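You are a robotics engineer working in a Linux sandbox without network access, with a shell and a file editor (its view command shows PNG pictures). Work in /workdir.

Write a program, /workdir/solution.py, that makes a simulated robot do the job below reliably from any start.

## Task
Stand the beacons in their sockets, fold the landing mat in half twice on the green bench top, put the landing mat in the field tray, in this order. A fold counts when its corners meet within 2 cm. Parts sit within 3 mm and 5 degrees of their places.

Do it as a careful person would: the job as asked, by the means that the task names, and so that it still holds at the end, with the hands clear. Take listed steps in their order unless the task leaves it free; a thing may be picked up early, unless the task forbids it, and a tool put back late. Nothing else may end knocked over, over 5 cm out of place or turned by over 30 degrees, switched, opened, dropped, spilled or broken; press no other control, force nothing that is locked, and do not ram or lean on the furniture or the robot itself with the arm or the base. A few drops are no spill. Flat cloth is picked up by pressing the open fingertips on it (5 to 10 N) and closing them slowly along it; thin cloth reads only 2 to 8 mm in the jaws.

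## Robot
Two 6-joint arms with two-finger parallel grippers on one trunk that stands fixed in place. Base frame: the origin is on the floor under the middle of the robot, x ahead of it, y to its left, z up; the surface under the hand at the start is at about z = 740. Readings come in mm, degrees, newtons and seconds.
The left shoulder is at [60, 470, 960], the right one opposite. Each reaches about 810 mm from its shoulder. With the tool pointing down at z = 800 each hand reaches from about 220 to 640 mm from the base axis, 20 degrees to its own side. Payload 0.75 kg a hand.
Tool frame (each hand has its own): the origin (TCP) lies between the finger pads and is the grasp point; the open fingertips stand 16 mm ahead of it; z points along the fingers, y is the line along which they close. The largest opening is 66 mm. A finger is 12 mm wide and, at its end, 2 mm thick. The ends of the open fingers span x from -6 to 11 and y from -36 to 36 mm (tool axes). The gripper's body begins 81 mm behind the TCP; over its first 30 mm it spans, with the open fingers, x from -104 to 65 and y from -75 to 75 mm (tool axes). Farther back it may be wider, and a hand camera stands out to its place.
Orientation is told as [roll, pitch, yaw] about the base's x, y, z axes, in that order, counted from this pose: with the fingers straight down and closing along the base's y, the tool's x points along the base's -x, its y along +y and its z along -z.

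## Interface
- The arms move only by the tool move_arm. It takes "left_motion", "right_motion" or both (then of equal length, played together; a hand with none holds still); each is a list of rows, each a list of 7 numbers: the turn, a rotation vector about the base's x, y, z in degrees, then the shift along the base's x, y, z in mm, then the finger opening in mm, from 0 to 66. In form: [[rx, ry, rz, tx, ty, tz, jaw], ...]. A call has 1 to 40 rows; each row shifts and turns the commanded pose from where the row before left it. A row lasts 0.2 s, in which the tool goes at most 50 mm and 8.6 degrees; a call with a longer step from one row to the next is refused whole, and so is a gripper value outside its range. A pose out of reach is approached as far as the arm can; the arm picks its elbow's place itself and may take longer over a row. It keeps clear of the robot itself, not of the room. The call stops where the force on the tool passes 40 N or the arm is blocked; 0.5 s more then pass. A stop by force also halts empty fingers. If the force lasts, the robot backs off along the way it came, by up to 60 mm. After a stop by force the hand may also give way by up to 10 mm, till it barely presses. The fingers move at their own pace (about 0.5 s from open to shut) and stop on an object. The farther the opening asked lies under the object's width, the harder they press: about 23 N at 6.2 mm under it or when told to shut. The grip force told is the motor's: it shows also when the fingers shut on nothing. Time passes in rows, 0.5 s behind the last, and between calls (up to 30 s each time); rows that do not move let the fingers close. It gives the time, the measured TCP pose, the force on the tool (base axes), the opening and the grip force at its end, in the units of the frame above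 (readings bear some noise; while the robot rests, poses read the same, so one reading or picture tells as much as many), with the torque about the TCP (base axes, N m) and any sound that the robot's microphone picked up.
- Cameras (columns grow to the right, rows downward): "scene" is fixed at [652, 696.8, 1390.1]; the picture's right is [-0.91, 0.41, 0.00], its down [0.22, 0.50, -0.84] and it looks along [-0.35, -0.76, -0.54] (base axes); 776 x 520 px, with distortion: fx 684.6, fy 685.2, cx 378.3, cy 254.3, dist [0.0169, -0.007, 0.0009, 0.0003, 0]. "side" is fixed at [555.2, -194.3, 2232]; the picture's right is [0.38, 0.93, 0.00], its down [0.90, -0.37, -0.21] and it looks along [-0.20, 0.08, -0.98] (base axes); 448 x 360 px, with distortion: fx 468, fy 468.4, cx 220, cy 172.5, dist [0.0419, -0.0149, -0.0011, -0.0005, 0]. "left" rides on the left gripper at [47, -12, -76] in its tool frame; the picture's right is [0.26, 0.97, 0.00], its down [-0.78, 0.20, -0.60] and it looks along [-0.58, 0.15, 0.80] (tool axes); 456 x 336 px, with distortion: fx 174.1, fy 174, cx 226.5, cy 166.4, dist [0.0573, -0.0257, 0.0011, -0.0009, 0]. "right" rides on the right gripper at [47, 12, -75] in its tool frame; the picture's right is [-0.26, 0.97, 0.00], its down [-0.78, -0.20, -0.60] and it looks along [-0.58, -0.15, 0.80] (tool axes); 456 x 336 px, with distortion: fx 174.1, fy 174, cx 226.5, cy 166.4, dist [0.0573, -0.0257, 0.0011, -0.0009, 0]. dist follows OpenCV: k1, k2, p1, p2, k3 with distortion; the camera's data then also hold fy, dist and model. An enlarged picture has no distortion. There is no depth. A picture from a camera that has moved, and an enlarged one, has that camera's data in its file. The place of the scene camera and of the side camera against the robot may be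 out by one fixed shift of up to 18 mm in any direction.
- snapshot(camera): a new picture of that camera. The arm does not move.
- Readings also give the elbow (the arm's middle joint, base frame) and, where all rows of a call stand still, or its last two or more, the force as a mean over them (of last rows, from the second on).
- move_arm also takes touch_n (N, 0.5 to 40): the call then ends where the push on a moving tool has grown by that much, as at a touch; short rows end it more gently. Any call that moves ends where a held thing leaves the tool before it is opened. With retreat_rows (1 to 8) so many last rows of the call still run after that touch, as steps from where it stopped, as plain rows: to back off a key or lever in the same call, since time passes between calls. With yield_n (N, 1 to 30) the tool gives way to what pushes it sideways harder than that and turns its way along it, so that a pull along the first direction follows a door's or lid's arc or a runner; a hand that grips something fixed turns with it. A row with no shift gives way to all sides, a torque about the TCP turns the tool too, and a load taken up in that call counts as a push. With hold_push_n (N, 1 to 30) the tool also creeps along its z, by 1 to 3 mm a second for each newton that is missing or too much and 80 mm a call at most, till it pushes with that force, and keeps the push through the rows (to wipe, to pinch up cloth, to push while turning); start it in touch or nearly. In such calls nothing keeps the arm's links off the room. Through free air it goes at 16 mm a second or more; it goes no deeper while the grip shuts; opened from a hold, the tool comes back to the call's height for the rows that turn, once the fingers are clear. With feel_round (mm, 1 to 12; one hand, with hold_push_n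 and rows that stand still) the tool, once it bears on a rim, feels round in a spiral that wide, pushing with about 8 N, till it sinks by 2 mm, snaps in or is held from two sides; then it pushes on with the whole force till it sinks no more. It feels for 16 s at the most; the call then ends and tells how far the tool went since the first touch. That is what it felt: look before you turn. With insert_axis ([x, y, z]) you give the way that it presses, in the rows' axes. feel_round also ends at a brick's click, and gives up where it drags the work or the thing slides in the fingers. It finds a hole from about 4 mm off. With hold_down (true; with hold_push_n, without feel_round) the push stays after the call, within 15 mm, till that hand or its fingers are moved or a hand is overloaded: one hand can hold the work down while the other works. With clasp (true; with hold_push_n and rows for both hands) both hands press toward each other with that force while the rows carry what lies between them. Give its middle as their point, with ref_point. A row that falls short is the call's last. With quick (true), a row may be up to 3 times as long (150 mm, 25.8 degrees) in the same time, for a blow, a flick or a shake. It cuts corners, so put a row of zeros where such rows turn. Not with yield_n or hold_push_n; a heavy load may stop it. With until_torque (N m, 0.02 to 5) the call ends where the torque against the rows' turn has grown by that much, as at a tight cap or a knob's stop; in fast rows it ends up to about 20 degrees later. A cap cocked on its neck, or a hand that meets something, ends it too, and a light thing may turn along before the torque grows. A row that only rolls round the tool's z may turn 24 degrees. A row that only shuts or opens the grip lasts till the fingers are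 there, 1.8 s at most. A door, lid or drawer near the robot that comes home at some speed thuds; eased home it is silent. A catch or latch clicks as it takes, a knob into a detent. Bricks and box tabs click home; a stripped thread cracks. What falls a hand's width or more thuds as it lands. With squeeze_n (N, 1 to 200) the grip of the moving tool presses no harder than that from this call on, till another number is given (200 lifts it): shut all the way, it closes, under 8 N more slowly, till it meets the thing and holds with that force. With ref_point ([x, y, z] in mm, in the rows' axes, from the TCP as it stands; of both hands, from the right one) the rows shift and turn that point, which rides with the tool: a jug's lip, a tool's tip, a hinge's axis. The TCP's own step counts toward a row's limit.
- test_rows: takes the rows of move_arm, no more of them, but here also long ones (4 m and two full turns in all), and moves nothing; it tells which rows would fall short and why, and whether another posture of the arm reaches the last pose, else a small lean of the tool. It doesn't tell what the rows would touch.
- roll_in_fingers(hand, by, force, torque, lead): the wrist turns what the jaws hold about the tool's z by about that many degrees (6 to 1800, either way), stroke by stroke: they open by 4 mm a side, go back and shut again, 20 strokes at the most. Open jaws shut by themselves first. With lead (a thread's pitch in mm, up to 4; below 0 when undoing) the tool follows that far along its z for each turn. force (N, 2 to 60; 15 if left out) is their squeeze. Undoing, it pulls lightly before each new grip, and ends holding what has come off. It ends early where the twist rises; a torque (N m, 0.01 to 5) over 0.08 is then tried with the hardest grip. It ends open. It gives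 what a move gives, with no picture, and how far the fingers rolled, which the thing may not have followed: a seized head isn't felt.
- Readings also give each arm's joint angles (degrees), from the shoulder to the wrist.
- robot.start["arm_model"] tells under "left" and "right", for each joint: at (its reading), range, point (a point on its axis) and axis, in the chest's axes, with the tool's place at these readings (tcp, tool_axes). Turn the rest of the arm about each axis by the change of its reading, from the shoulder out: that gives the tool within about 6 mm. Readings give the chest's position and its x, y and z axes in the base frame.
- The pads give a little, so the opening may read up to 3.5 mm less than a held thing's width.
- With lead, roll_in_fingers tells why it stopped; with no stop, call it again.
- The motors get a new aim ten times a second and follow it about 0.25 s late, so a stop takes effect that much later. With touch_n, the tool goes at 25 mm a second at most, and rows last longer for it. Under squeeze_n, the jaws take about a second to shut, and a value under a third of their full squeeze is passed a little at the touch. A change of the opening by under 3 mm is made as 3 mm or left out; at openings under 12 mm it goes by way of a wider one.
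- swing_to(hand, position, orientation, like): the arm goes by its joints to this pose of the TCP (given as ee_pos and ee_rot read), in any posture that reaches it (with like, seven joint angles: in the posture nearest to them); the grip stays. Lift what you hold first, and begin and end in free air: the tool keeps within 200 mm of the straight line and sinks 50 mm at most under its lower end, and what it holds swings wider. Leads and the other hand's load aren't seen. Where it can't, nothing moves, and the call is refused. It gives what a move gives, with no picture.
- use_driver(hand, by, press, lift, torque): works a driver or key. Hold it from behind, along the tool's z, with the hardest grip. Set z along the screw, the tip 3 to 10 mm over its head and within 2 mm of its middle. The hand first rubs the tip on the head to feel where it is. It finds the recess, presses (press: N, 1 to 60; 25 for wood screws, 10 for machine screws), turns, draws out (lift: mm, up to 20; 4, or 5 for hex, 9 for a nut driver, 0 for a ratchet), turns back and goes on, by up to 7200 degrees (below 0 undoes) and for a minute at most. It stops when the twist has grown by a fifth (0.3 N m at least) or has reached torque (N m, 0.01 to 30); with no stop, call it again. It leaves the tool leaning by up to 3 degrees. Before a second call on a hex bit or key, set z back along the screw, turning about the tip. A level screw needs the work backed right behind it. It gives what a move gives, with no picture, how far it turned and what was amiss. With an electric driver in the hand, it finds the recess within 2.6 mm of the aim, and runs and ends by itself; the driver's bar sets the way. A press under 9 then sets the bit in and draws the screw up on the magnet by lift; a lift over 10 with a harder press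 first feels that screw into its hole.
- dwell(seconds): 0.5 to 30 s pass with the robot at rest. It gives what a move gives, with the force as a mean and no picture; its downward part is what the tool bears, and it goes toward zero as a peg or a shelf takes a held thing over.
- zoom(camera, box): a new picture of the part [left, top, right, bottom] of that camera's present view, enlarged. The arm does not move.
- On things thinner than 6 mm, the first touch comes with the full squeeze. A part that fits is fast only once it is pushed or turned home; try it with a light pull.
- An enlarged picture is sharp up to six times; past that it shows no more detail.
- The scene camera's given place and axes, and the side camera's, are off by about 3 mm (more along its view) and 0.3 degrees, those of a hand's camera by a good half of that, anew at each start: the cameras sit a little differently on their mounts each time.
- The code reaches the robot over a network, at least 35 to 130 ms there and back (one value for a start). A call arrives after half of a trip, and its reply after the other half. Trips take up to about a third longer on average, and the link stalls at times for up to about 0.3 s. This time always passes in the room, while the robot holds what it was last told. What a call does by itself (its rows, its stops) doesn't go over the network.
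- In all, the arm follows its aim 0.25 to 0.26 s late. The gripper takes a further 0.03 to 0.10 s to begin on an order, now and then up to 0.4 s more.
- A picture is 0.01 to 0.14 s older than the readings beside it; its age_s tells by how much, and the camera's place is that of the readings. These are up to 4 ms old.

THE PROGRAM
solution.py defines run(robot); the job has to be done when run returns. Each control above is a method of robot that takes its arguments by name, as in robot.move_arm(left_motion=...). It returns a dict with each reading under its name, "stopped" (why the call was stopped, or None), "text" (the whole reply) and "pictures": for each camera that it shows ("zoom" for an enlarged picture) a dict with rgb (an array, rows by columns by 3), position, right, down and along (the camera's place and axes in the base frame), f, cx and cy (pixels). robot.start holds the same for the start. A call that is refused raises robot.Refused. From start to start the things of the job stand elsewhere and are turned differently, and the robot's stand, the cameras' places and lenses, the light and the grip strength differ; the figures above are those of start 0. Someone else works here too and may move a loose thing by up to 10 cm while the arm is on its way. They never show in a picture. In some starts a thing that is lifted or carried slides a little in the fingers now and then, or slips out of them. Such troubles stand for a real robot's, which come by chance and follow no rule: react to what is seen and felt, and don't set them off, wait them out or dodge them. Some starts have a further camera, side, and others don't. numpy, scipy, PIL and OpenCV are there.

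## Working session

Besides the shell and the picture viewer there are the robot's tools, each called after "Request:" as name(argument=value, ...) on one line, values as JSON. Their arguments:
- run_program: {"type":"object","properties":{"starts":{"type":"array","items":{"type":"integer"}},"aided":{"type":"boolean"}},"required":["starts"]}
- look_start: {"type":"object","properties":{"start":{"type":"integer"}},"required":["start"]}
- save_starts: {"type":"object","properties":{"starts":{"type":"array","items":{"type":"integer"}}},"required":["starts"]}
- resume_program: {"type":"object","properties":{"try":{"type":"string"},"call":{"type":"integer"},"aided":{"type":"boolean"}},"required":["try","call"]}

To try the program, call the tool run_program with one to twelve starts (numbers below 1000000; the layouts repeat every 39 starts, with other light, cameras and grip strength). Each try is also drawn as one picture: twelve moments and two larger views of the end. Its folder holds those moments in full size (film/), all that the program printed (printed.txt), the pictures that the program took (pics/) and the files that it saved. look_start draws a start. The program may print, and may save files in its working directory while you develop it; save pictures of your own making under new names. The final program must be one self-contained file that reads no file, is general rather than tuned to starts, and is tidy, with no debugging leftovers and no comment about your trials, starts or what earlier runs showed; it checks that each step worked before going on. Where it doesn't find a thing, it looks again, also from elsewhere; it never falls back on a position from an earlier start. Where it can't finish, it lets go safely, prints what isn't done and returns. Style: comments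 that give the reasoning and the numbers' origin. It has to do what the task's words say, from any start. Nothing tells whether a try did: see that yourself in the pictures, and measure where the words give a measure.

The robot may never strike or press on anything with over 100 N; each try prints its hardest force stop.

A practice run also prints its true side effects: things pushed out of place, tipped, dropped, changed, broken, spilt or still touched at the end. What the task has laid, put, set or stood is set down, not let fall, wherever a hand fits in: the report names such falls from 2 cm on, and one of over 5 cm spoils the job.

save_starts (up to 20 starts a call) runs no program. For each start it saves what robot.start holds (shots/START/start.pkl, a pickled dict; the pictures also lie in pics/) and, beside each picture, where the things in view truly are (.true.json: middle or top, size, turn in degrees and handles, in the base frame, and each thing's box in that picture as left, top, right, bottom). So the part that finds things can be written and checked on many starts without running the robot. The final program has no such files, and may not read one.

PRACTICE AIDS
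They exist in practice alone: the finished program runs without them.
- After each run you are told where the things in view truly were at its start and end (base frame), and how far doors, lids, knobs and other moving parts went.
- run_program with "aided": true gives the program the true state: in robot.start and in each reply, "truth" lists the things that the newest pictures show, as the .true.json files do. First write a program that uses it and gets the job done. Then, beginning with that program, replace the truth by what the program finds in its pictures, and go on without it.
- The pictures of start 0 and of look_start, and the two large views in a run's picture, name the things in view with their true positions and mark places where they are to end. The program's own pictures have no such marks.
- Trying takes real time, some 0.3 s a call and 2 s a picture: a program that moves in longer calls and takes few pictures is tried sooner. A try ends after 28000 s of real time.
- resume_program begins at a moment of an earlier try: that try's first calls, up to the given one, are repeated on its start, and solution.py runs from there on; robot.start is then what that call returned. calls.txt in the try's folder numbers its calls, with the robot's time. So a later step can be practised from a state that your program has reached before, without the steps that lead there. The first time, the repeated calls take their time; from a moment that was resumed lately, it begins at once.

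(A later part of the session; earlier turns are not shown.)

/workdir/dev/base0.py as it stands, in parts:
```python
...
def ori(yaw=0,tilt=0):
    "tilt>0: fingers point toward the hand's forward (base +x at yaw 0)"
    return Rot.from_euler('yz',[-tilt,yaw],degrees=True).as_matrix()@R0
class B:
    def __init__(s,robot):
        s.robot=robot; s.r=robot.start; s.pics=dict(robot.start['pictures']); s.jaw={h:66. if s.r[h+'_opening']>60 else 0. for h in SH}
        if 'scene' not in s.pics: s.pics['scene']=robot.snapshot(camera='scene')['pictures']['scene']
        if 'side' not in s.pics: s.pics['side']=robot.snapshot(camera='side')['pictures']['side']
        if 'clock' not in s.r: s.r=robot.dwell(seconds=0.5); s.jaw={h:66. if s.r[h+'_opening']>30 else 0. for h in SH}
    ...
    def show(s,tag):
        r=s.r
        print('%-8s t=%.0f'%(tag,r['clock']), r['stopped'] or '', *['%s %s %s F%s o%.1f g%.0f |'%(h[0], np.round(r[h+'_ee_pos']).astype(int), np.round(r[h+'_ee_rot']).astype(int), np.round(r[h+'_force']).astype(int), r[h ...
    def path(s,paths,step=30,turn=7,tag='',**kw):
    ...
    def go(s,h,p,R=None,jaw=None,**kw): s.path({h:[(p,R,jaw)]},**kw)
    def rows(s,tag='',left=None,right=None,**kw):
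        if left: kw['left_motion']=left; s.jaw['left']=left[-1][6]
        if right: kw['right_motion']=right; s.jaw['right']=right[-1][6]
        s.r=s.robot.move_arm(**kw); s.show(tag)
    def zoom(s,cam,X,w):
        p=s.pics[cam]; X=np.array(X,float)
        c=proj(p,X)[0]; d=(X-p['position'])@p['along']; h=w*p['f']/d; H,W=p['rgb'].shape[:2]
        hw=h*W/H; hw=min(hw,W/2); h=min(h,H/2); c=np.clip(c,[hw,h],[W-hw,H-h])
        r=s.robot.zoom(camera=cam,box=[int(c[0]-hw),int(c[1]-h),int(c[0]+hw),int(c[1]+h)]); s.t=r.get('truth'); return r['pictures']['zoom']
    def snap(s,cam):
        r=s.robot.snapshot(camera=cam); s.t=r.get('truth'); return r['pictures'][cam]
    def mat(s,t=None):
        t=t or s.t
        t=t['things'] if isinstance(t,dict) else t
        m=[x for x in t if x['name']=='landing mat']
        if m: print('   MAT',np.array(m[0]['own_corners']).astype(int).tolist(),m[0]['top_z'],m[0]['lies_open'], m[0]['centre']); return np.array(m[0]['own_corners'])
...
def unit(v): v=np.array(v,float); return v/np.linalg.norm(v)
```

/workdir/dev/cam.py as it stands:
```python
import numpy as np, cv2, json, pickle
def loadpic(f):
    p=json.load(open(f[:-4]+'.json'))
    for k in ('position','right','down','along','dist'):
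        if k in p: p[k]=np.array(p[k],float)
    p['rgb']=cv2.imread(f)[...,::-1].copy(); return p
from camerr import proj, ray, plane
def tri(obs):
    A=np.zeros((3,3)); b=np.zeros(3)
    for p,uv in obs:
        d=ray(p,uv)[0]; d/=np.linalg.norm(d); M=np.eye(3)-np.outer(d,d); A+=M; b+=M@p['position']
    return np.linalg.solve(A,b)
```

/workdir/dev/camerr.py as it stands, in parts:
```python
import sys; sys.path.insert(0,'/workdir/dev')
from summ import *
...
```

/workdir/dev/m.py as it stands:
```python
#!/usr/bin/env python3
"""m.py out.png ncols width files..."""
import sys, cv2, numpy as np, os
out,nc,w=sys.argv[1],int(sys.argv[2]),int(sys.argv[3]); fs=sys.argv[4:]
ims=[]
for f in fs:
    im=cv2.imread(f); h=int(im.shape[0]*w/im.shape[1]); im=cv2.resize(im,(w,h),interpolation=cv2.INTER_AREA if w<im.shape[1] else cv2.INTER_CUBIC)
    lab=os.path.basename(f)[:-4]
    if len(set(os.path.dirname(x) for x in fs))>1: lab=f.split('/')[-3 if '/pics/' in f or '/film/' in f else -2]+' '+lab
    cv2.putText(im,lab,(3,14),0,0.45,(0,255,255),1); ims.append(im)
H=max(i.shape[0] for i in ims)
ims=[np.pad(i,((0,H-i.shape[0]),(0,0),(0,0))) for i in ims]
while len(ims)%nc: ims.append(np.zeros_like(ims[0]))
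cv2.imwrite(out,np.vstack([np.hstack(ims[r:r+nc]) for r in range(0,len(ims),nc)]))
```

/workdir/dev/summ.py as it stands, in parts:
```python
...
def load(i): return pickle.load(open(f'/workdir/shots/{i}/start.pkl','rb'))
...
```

View /workdir/view/a.png

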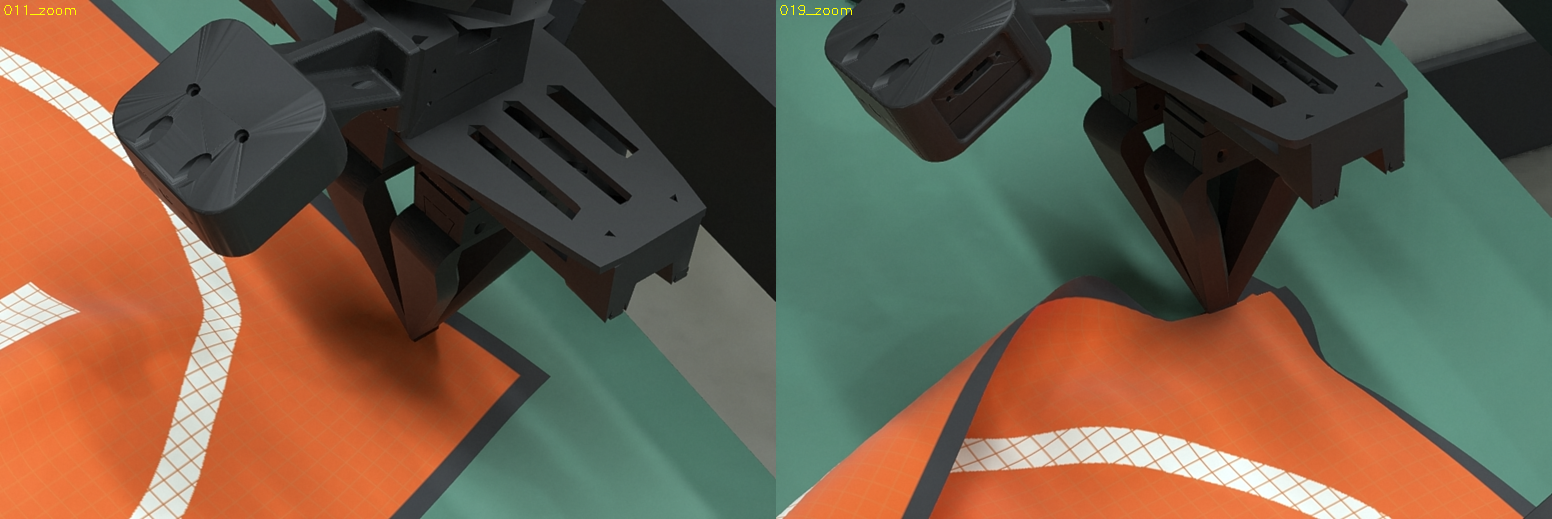

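```bash
cd /workdir; cat > dev/e2.py <<'E'
def run(robot):
    b=B(robot); c=b.mat(robot.start['truth'])
    h='left'
    for k,(a,mode) in enumerate(((70,'hp'),(150,'step'),(230,'plain'),(300,'small'))):
        u=unit(c[3]-c[0]); v=np.array([-u[1],u[0],0]); yaw=np.degrees(np.arctan2(u[1],u[0]))-90
        p=c[0]+u*a-v*25; p[2]=756; op=30 if mode=='small' else 66; R=ori(yaw)
        print('=====',mode)
        b.go(h,p+[0,0,70],R,op,tag='above'); b.go(h,p+[0,0,20],R,op,tag='above')
        b.rows('touch',left=[[0,0,0,0,0,-3,op]]*12,touch_n=6)
        Z=lambda o:[0,0,0,0,0,0,o]
        if mode in('hp','small'):
            b.rows('push',left=[Z(op)]*6,hold_push_n=10); b.zoom('scene',p,60)
            b.rows('close',left=[Z(op)]*4+[Z(op*(1-(i+1)/10)) for i in range(10)]+[Z(0)]*2,hold_push_n=10)
        if mode=='step':
            for o0,o1 in ((66,52),(52,38),(38,24),(24,12),(12,0)):
                b.rows('close',left=[Z(o0)]*3+[Z((o0+o1)/2),Z(o1),Z(o1)],hold_push_n=10)
                if o1==38: b.zoom('scene',p,60)
        if mode=='plain':
            b.rows('press',left=[[0,0,0,0,0,-3,op]]*4); b.zoom('scene',p,60)
            b.rows('close',left=[Z(op*(1-(i+1)/10)) for i in range(10)]+[Z(0)]*2)
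        b.zoom('scene',p,60); b.mat()
        b.rows('lift',left=[[0,0,0,0,0,15,0]]*4); b.zoom('scene',p+[0,0,20],60); b.mat()
        b.go(h,p+[0,0,10],R,0); b.rows('open',left=[Z(40)]*2+[[0,0,0,0,0,20,40]]*3); b.snap('left'); c=b.mat()
E
cat dev/base0.py dev/e2.py > solution.py; cat > dev/last.sh <<'E'
#!/bin/bash
# last.sh ncols width [pattern]
d=$(ls -d /workdir/runs/* | tail -1); cd /workdir; dev/m.py view/a.png $1 $2 $(ls $d/pics/*${3}*.png | grep -v 000_); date
E
chmod +x dev/last.sh
```

```text
(no output)
```

Request:
run_program(starts=[0], aided=true)

```text
start 0: the program ran to its end; ended at 66 s after 51 calls; force stops 0; side effects: none; picture: runs/007_start0/film.png
truly, at the start (base frame, mm): landing beacon middle [463.0, -194.0, 769.0], turned 178.0 degrees; landing beacon middle [345.0, -174.0, 769.0], turned -137.0 degrees; landing beacon middle [533.0, -145.0, 769.0], turned -57.0 degrees; landing mat middle [437.0, 200.0, 746.0], its own corners [[235.0, 317.0, 740.0], [302.0, -12.0, 751.0], [563.0, 222.0, 741.0], [589.0, 385.0, 740.0]], 82% lying open; green bench top top [548.0, -120.0, 740.0], turned -90.0 degrees; field tray top [426.0, -445.0, 744.0], turned -90.0 degrees; field tray middle [399.0, -445.0, 754.0], turned -90.0 degrees
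truly, at the end (base frame, mm): landing beacon middle [463.0, -194.0, 769.0], turned 178.0 degrees; landing beacon middle [345.0, -174.0, 769.0], turned -137.0 degrees; landing beacon middle [533.0, -145.0, 769.0], turned -57.0 degrees; landing mat middle [473.0, 216.0, 745.0], its own corners [[358.0, 386.0, 743.0], [284.0, 48.0, 755.0], [604.0, 198.0, 741.0], [652.0, 372.0, 740.0]], 79% lying open; green bench top top [548.0, -120.0, 740.0], turned -90.0 degrees; field tray top [426.0, -445.0, 744.0], turned -90.0 degrees; two-way radio middle [763.0, 400.0, 832.0], turned -94.0 degrees; field tray middle [399.0, -445.0, 754.0], turned -90.0 degrees
 commanded pose now lies on the row's line, as far along as the tool got l [549 354 757] [  0   0 -84] F[2 0 5] o66.0 g0 | r [ 392 -326 1052] [0 1 0] F[0 0 0] o66.0 g0 |
press    t=47  l [551 353 757] [  1   0 -84] F[-1  0 16] o66.0 g0 | r [ 392 -326 1052] [0 1 0] F[ 1 -1  0] o66.0 g0 |
close    t=52  l [554 353 757] [  2   0 -85] F[-8  1  7] o0.0 g18 | r [ 392 -326 1052] [0 1 0] F[0 0 1] o66.0 g0 |
   MAT [[354, 385, 742], [283, 46, 754], [601, 197, 741], [652, 374, 741]] 773.0 0.81 [471.0, 214.0, 745.0]
lift     t=53  l [543 356 789] [ -2   1 -85] F[ 0  0 -6] o0.0 g19 | r [ 392 -326 1052] [0 1 0] F[0 0 0] o66.0 g0 |
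   MAT [[348, 384, 742], [284, 43, 754], [601, 198, 741], [646, 377, 741]] 772.0 0.8 [469.0, 215.0, 745.0]
         t=54  l [552 353 784] [  2   0 -84] F[ 5 -2  0] o0.0 g18 | r [ 392 -326 1052] [0 1 0] F[ 0  0 -1] o66.0 g0 |
open     t=55  l [547 354 825] [  0   0 -84] F[-1  0 -6] o40.0 g0 | r [ 392 -326 1052] [0 1 0] F[-1  0  0] o66.0 g0 |
   MAT [[348, 384, 742], [284, 43, 754], [601, 198, 741], [646, 377, 741]] 772.0 0.8 [469.0, 215.0, 745.0]
===== small
above    t=57  l [653 349 848] [  2  -1 -91] F[-13   2   0] o30.0 g0 | r [ 392 -326 1052] [0 1 0] F[0 1 0] o66.0 g0 |
above    t=58  l [648 352 779] [  0   0 -91] F[ 2 -1  3] o30.0 g0 | r [ 392 -326 1052] [0 1 0] F[0 0 0] o66.0 g0 |
touch    t=59 stopped in row 3 (left hand): the force on the tool changed by as much as was asked; the commanded pose now lies on the row's line, as far along as the tool got l [645 353 770] [ -1   0 -91] F[13 -4 -2] o30.0 g0 | r [ 392 -326 1052] [0 1 0] F[0 0 0] o66.0 g0 |
push     t=61  l [648 353 763] [  0   0 -91] F[-1  0  3] o30.0 g0 | r [ 392 -326 1052] [0 1 0] F[0 1 0] o66.0 g0 |
close    t=62  l [649 352 757] [  1   0 -91] F[ 8 -1 10] o30.4 g0 | r [ 392 -326 1052] [0 1 0] F[ 0  0 -1] o66.0 g0 |
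   MAT [[348, 384, 742], [285, 43, 754], [601, 198, 741], [646, 378, 740]] 772.0 0.8 [469.0, 215.0, 745.0]
lift     t=64  l [638 355 777] [ -3   0 -91] F[ 0  0 -5] o0.0 g17 | r [ 392 -326 1052] [0 1 0] F[0 0 0] o66.0 g0 |
   MAT [[358, 386, 744], [284, 48, 755], [604, 198, 741], [652, 372, 740]] 772.0 0.79 [473.0, 216.0, 745.0]
         t=64  l [649 352 777] [  0   0 -91] F[ 2  0 -1] o0.0 g17 | r [ 392 -326 1052] [0 1 0] F[0 0 0] o66.0 g0 |
open     t=66  l [654 352 849] [  2   0 -91] F[-4  1  1] o40.0 g0 | r [ 392 -326 1052] [0 1 0] F[ 0  0 -1] o66.0 g0 |
   MAT [[358, 386, 743], [284, 48, 755], [604, 198, 741], [652, 372, 740]] 772.0 0.79 [473.0, 216.0, 745.0]
```

```bash
cd /workdir; dev/last.sh 3 480 zoom; d=$(ls -d runs/* | tail -1); cut -d'|' -f1 $d/printed.txt | sed 's/the force on the tool.*got//' | head -24
```

```text
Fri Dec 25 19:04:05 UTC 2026
   MAT [[235, 317, 740], [302, -12, 751], [563, 222, 741], [589, 385, 740]] 774.0 0.82 [437.0, 200.0, 746.0]
===== hp
above    t=3  l [304 306 831] [ -3   1 -79] F[ 6 -5 -4] o66.0 g0 
above    t=4  l [312 306 786] [  1  -2 -79] F[1 0 4] o66.0 g0 
touch    t=7 stopped in row 11 (left hand):  l [312 306 758] [  1  -2 -79] F[0 0 9] o66.0 g0 
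push     t=8  l [313 305 758] [  1  -2 -79] F[-2  1 16] o66.0 g0 
close    t=12  l [314 304 757] [  2  -2 -79] F[-4  3 16] o0.0 g18 
   MAT [[285, 333, 746], [301, -10, 752], [565, 221, 741], [591, 385, 740]] 774.0 0.79 [440.0, 201.0, 746.0]
lift     t=14  l [308 308 802] [  0   0 -79] F[-1  0 -7] o0.0 g18 
   MAT [[278, 334, 740], [301, -10, 752], [565, 221, 741], [592, 386, 740]] 774.0 0.8 [440.0, 201.0, 746.0]
         t=15  l [314 303 779] [  1  -1 -79] F[-1  2  4] o0.0 g18 
open     t=17  l [309 306 826] [  0   0 -79] F[ 0  0 -7] o40.0 g0 
   MAT [[278, 334, 740], [301, -10, 752], [565, 221, 741], [592, 386, 740]] 774.0 0.8 [440.0, 201.0, 746.0]
===== step
above    t=18  l [432 330 834] [  1  -1 -81] F[-7  2  0] o66.0 g0 
above    t=19  l [435 332 780] [  0   0 -81] F[ 2 -2  3] o66.0 g0 
touch    t=22 stopped in row 10 (left hand):  l [435 333 758] [  0   0 -81] F[-2  0  4] o66.0 g0 
close    t=24  l [437 331 758] [  1  -1 -81] F[-5  1  9] o52.3 g0 
close    t=26  l [438 331 758] [  1  -1 -81] F[-8  2 13] o38.7 g2 
close    t=28  l [438 330 757] [  1  -1 -81] F[-6  1 14] o24.8 g1 
close    t=30  l [438 330 757] [  1  -1 -81] F[-4  1 14] o13.0 g2 
close    t=36  l [439 330 757] [  2  -1 -81] F[-2  1 14] o0.0 g12 
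   MAT [[319, 357, 741], [291, 12, 753], [583, 206, 741], [618, 379, 740]] 773.0 0.79 [455.0, 204.0, 746.0]
lift     t=38  l [429 334 795] [ -1   0 -81] F[ 0  0 -6] o0.0 g11 
```

View /workdir/view/a.png

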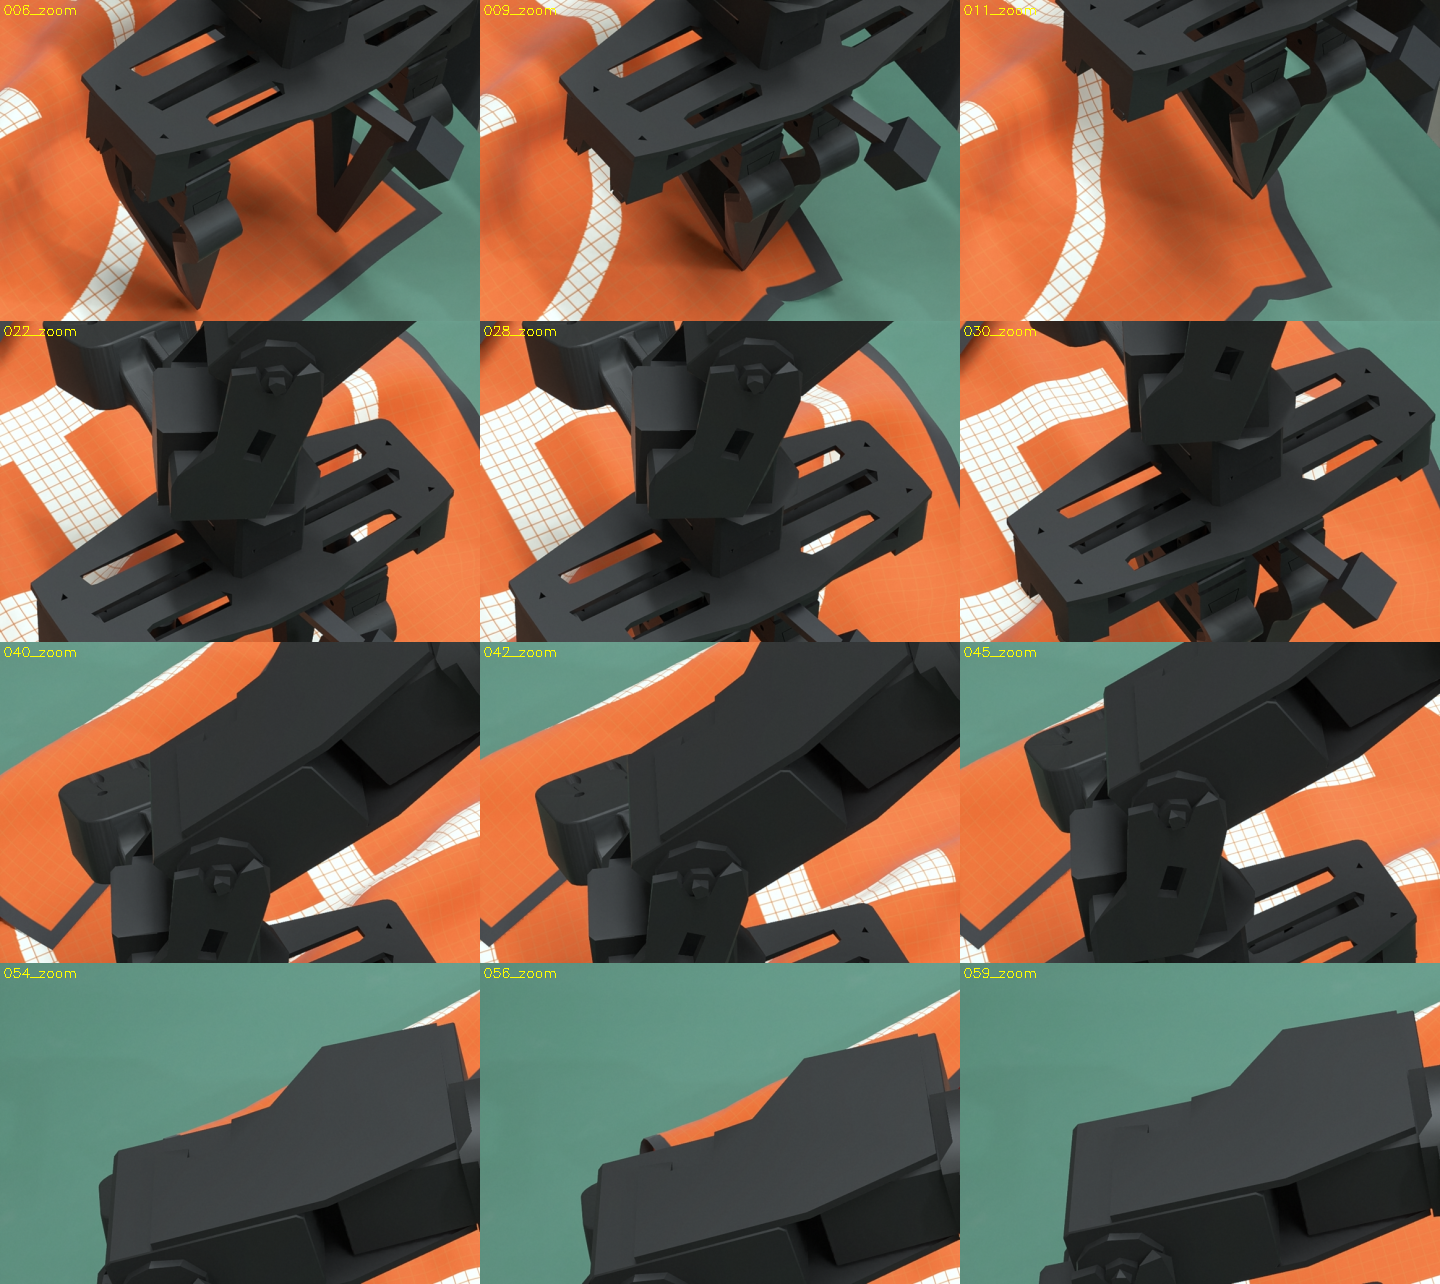

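```bash
cd /workdir; cat > dev/col.py <<'E'
import sys,os; sys.path.insert(0,'/workdir/dev')
from cam import *; from summ import *
import matplotlib
E
python3 - <<'E'
import sys,os; sys.path.insert(0,'/workdir/dev')
from cam import *; from summ import *
# log-chroma scatter per camera: u=log(G/R), v=log(G/B)
ids=sorted(int(d) for d in os.listdir('shots'))
out=[]
for cam in ('scene','side','left','right'):
    Hh=np.zeros((400,400))
    for i in ids:
        im=cv2.GaussianBlur(load(i)['pictures'][cam]['rgb'].astype(np.float32),(0,0),1.0)+8
        u=np.log(im[...,1]/im[...,0]); v=np.log(im[...,1]/im[...,2])
        Hh+=np.histogram2d(v.ravel(),u.ravel(),bins=400,range=[[-1,2],[-1.5,1.5]])[0]
    g=np.log1p(Hh); g=(g/g.max()*255).astype(np.uint8); g=cv2.applyColorMap(g,cv2.COLORMAP_JET)
    for t in np.arange(-1.5,2,0.5):
        x=int((t+1.5)/3*400); y=int((t+1)/3*400)
        cv2.line(g,(x,0),(x,400),(255,255,255),1); cv2.line(g,(0,y),(400,y),(255,255,255),1)
        cv2.putText(g,'%.1f'%t,(x,12),0,0.35,(255,255,255)); cv2.putText(g,'%.1f'%t,(0,y),0,0.35,(255,255,255))
    out.append(g)
cv2.imwrite('view/a.png',np.hstack(out))
E
```

```text
(no output)
```

View /workdir/view/a.png

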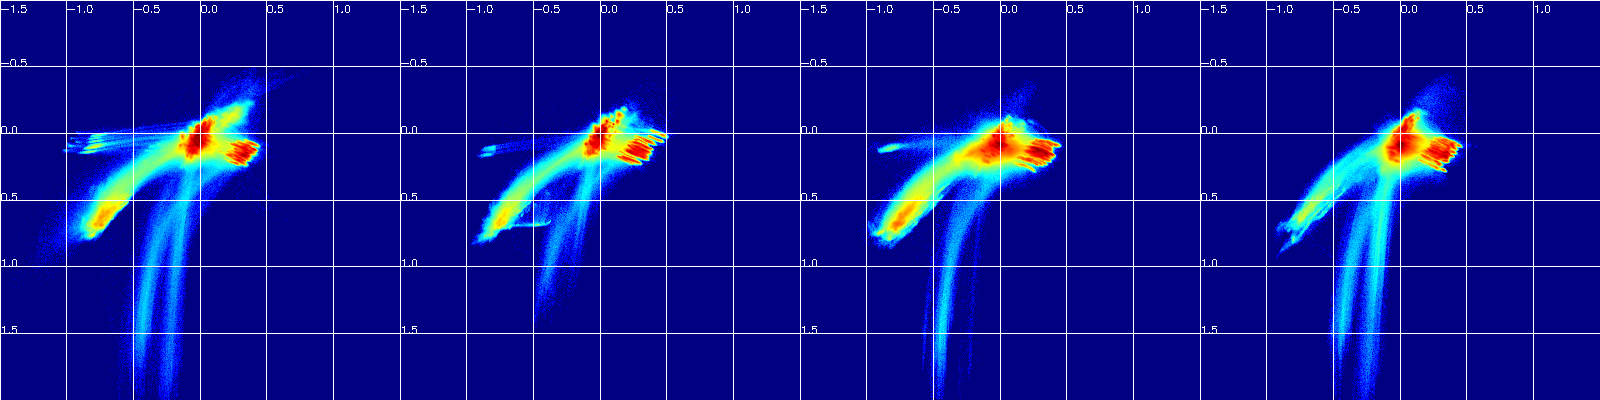

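```bash
cd /workdir; cat > dev/e3.py <<'E'
def run(robot):
    b=B(robot); c=b.mat(robot.start['truth']); log=[]
    b.path({'left':[([330,400,1050],ori(0),66),([300,660,1050],ori(0),66)],'right':[([330,-500,1050],ori(0),66),([250,-760,1050],ori(0),66)]},step=45)
    maps=[b.snap('side'),b.snap('scene')]
    for X in ([450,130,740],[450,-330,740]):
        maps+=[b.zoom('side',X,330),b.zoom('scene',X,250)]
    def shot(hs,tag):
        for h in hs: log.append(dict(h=h,tag=tag,pic=b.snap(h),r={k:v for k,v in b.r.items() if k!='pictures'}))
    P=[(330,300,1000,0,0),(330,300,900,0,0),(330,300,830,0,0),(330,300,900,0,0),(330,300,900,-45,0),(330,300,900,-90,0),(330,300,900,45,0),(450,300,900,0,0),(560,300,900,-45,0),(450,300,900,0,0),(300,150,900,0,0),(450,150,900,-45,0),(300,40,900,0,0),(450,60,900,-45,20),(330,300,900,0,20)]
    Q=[(330,-450,1000,0,0),(280,-450,900,0,0),(280,-450,850,0,0),(280,-450,900,0,0),(280,-450,900,45,0),(280,-450,900,90,0),(280,-450,900,-45,0),(400,-300,900,0,0),(560,-250,900,45,0),(400,-300,900,0,0),(280,-300,900,0,0),(450,-300,900,45,0),(300,-380,900,0,0),(400,-400,900,45,20),(300,0,900,0,0)]
    for p,q in zip(P,Q):
        b.path({'left':[(p[:3],ori(*p[3:]),66)],'right':[(q[:3],ori(*q[3:]),66)]},step=40,tag='go'); shot(('left','right'),'air')
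    for h,p in (('left',c[0]+[45,-45,16]),('right',np.array([300,-290,756.]))):
        if h=='right': b.go(h,[300,-290,900],ori(0))
        b.go(h,p+[0,0,80],ori(0)); b.go(h,p+[0,0,20],ori(0),tag='low'); shot([h],'low')
        b.rows('push',**{h:[[0,0,0,0,0,-3,66]]*12},touch_n=6); shot([h],'touch')
        b.rows('push',**{h:[[0,0,0,0,0,0,66]]*8},hold_push_n=10,hold_down=True); shot([h],'push')
        b.go(h,p+[0,0,40],ori(0),tag='up'); shot([h],'up')
        b.go(h,p+[0,0,150],ori(0),tag='up')
    pickle.dump(dict(maps=maps,log=log,truth=robot.start['truth'],model=robot.start['arm_model']),open('cal.pkl','wb'))
E
cat dev/base0.py dev/e3.py > solution.py; sed -i "s/        print('%-8s t=/        if 0: print('%-8s t=/" solution.py
```

```text
(no output)
```

Request:
run_program(starts=[0,6], aided=true)

```text
start 0: the program ran to its end; ended at 57 s after 73 calls; force stops 1, the hardest at 51 N; side effects: none; picture: runs/008_start0/film.png
truly, at the start (base frame, mm): landing beacon middle [463.0, -194.0, 769.0], turned 178.0 degrees; landing beacon middle [345.0, -174.0, 769.0], turned -137.0 degrees; landing beacon middle [533.0, -145.0, 769.0], turned -57.0 degrees; landing mat middle [437.0, 200.0, 746.0], its own corners [[235.0, 317.0, 740.0], [302.0, -12.0, 751.0], [563.0, 222.0, 741.0], [589.0, 385.0, 740.0]], 82% lying open; green bench top top [548.0, -120.0, 740.0], turned -90.0 degrees; field tray top [426.0, -445.0, 744.0], turned -90.0 degrees; field tray middle [399.0, -445.0, 754.0], turned -90.0 degrees
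truly, at the end (base frame, mm): landing beacon middle [463.0, -194.0, 769.0], turned 178.0 degrees; landing beacon middle [345.0, -174.0, 769.0], turned -137.0 degrees; landing beacon middle [533.0, -145.0, 769.0], turned -57.0 degrees; landing mat middle [437.0, 200.0, 746.0], its own corners [[234.0, 317.0, 740.0], [302.0, -12.0, 752.0], [563.0, 222.0, 741.0], [587.0, 388.0, 740.0]], 82% lying open; green bench top top [548.0, -120.0, 740.0], turned -90.0 degrees; field tray top [428.0, -444.0, 744.0], turned -90.0 degrees; field tray middle [401.0, -444.0, 754.0], turned -90.0 degrees
   MAT [[235, 317, 740], [302, -12, 751], [563, 222, 741], [589, 385, 740]] 774.0 0.82 [437.0, 200.0, 746.0]

start 6: the program ran to its end; ended at 59 s after 73 calls; force stops 2, the hardest at 52 N; side effects: none; picture: runs/008_start6/film.png
truly, at the start (base frame, mm): landing beacon middle [551.0, -129.0, 769.0], turned 43.0 degrees; landing beacon middle [634.0, -231.0, 769.0], turned -40.0 degrees; landing beacon middle [537.0, -257.0, 769.0], turned 158.0 degrees; landing mat middle [409.0, 155.0, 746.0], its own corners [[208.0, 274.0, 740.0], [273.0, -57.0, 751.0], [534.0, 176.0, 741.0], [562.0, 339.0, 740.0]], 82% lying open; green bench top top [548.0, -120.0, 740.0], turned -90.0 degrees; field tray top [426.0, -445.0, 744.0], turned -90.0 degrees; field tray middle [399.0, -445.0, 754.0], turned -90.0 degrees
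truly, at the end (base frame, mm): landing beacon middle [551.0, -129.0, 769.0], turned 43.0 degrees; landing beacon middle [634.0, -231.0, 769.0], turned -40.0 degrees; landing beacon middle [537.0, -257.0, 769.0], turned 158.0 degrees; landing mat middle [409.0, 156.0, 746.0], its own corners [[206.0, 277.0, 740.0], [273.0, -57.0, 751.0], [534.0, 176.0, 741.0], [560.0, 343.0, 740.0]], 83% lying open; green bench top top [548.0, -120.0, 740.0], turned -90.0 degrees; field tray top [427.0, -444.0, 744.0], turned -90.0 degrees; field tray middle [400.0, -444.0, 754.0], turned -90.0 degrees
   MAT [[208, 274, 740], [273, -57, 751], [534, 176, 741], [562, 339, 740]] 774.0 0.82 [409.0, 155.0, 746.0]
```

```bash
cd /workdir; ls runs runs/$(ls runs | tail -1); dev/m.py view/a.png 8 200 $(ls runs/008*/pics/*left.png runs/008*/pics/*right.png| grep -v 000_)
```

```text
runs:
004_start0
005_start0
006_start0
007_start0
008_start0
008_start6

runs/008_start6:
cal.pkl
calls.txt
film
film.png
pics
printed.txt
solution.py
```

View /workdir/view/a.png

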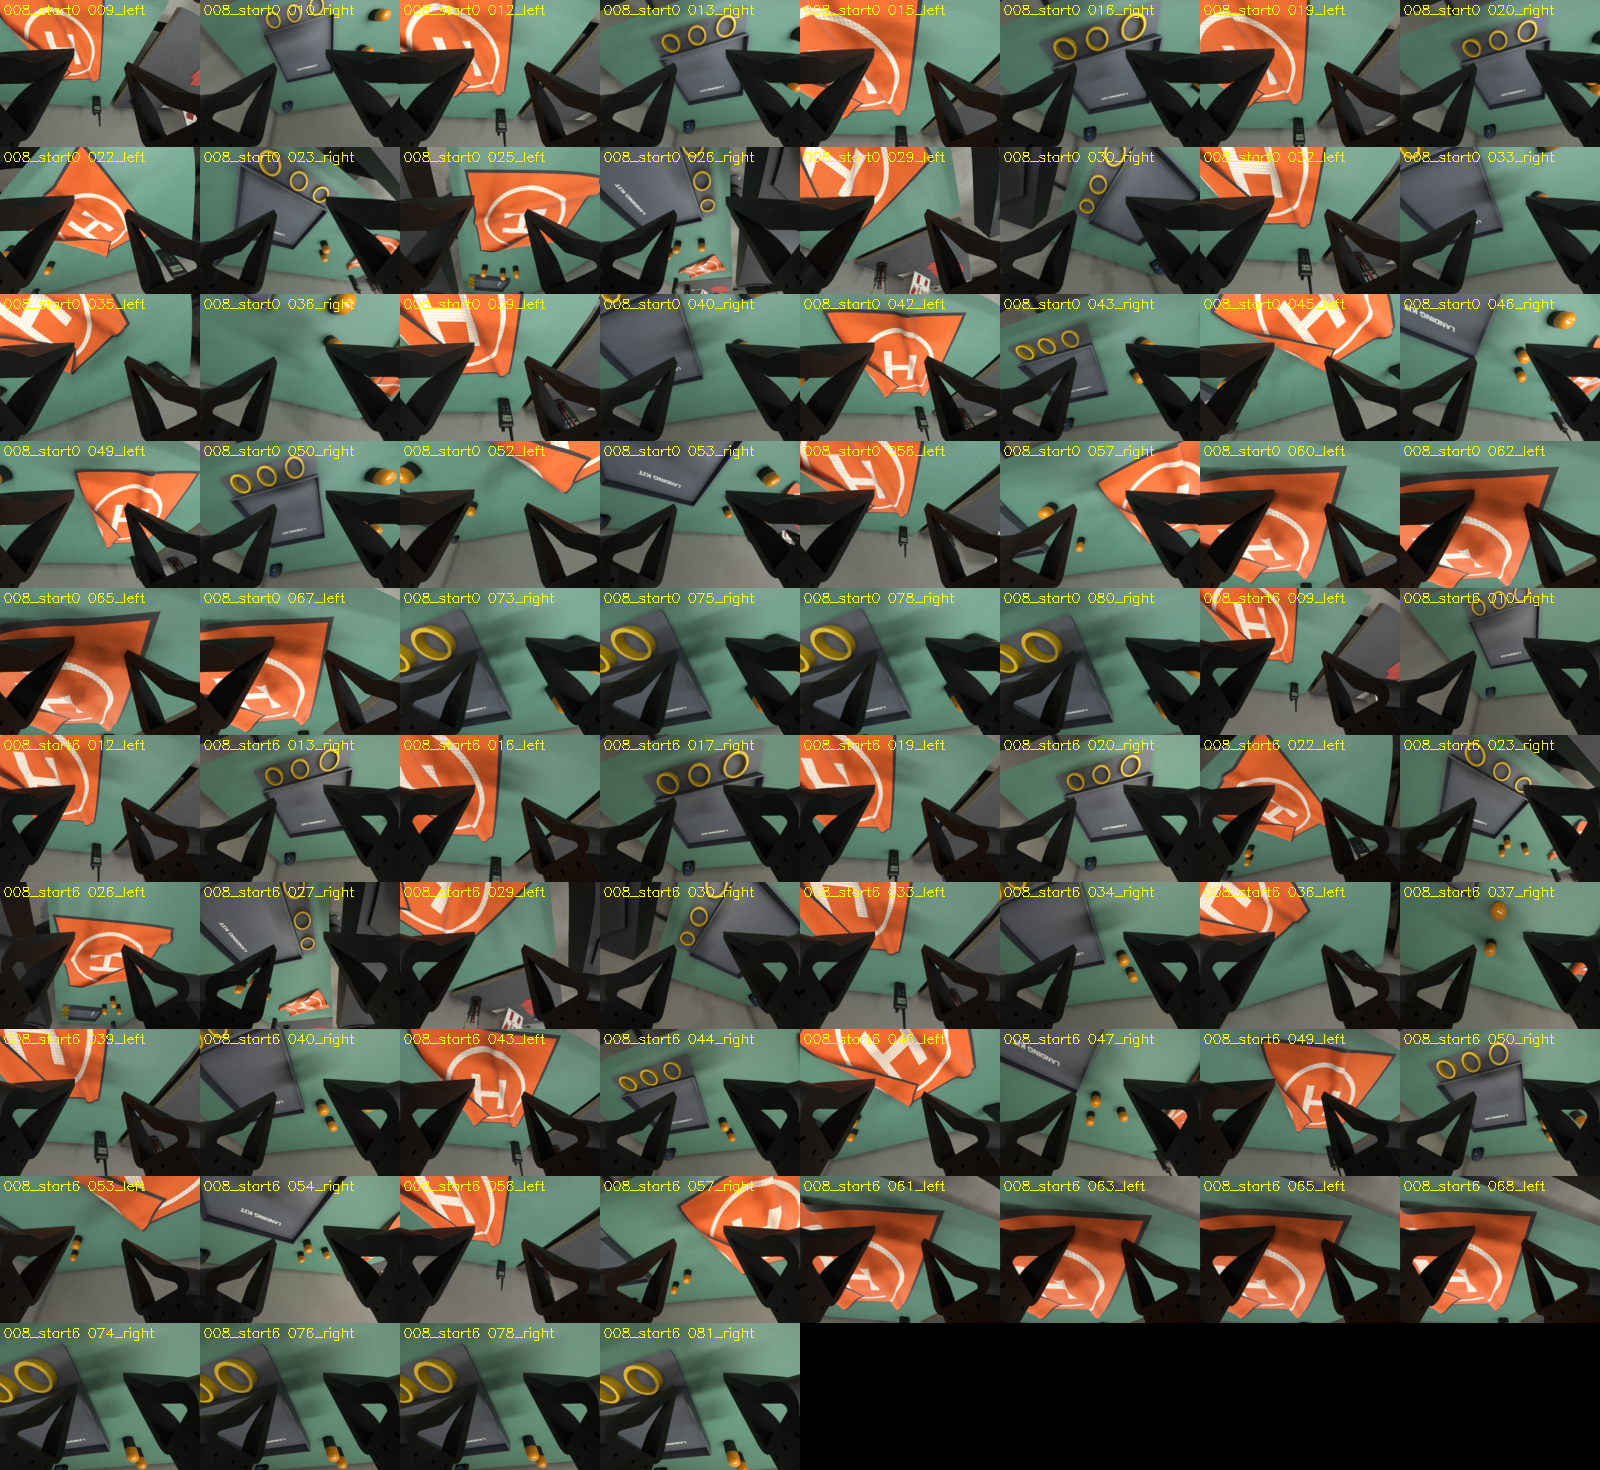

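```bash
cd /workdir; python3 - <<'E'
import sys,os; sys.path.insert(0,'/workdir/dev')
from cam import *; from summ import *
ids=sorted(int(d) for d in os.listdir('shots'))
out=[]
for cam in ('left','right'):
    A=np.array([load(i)['pictures'][cam]['rgb'].max(2) for i in ids],float)
    dark=(A<45).mean(0)
    out.append(cv2.cvtColor((dark*255).astype(np.uint8),cv2.COLOR_GRAY2BGR))
g=lambda f:np.clip((cv2.imread(f)/255.)**0.5*255,0,255).astype(np.uint8)
out.append(g('runs/006_start0/pics/010_left.png'))
o2=[g('runs/008_start0/pics/016_right.png'),g('runs/008_start6/pics/017_right.png'),g('runs/008_start6/pics/065_left.png')]
cv2.imwrite('view/a.png',np.vstack([np.hstack(out),np.hstack(o2)]))
E
```

```text
(no output)
```

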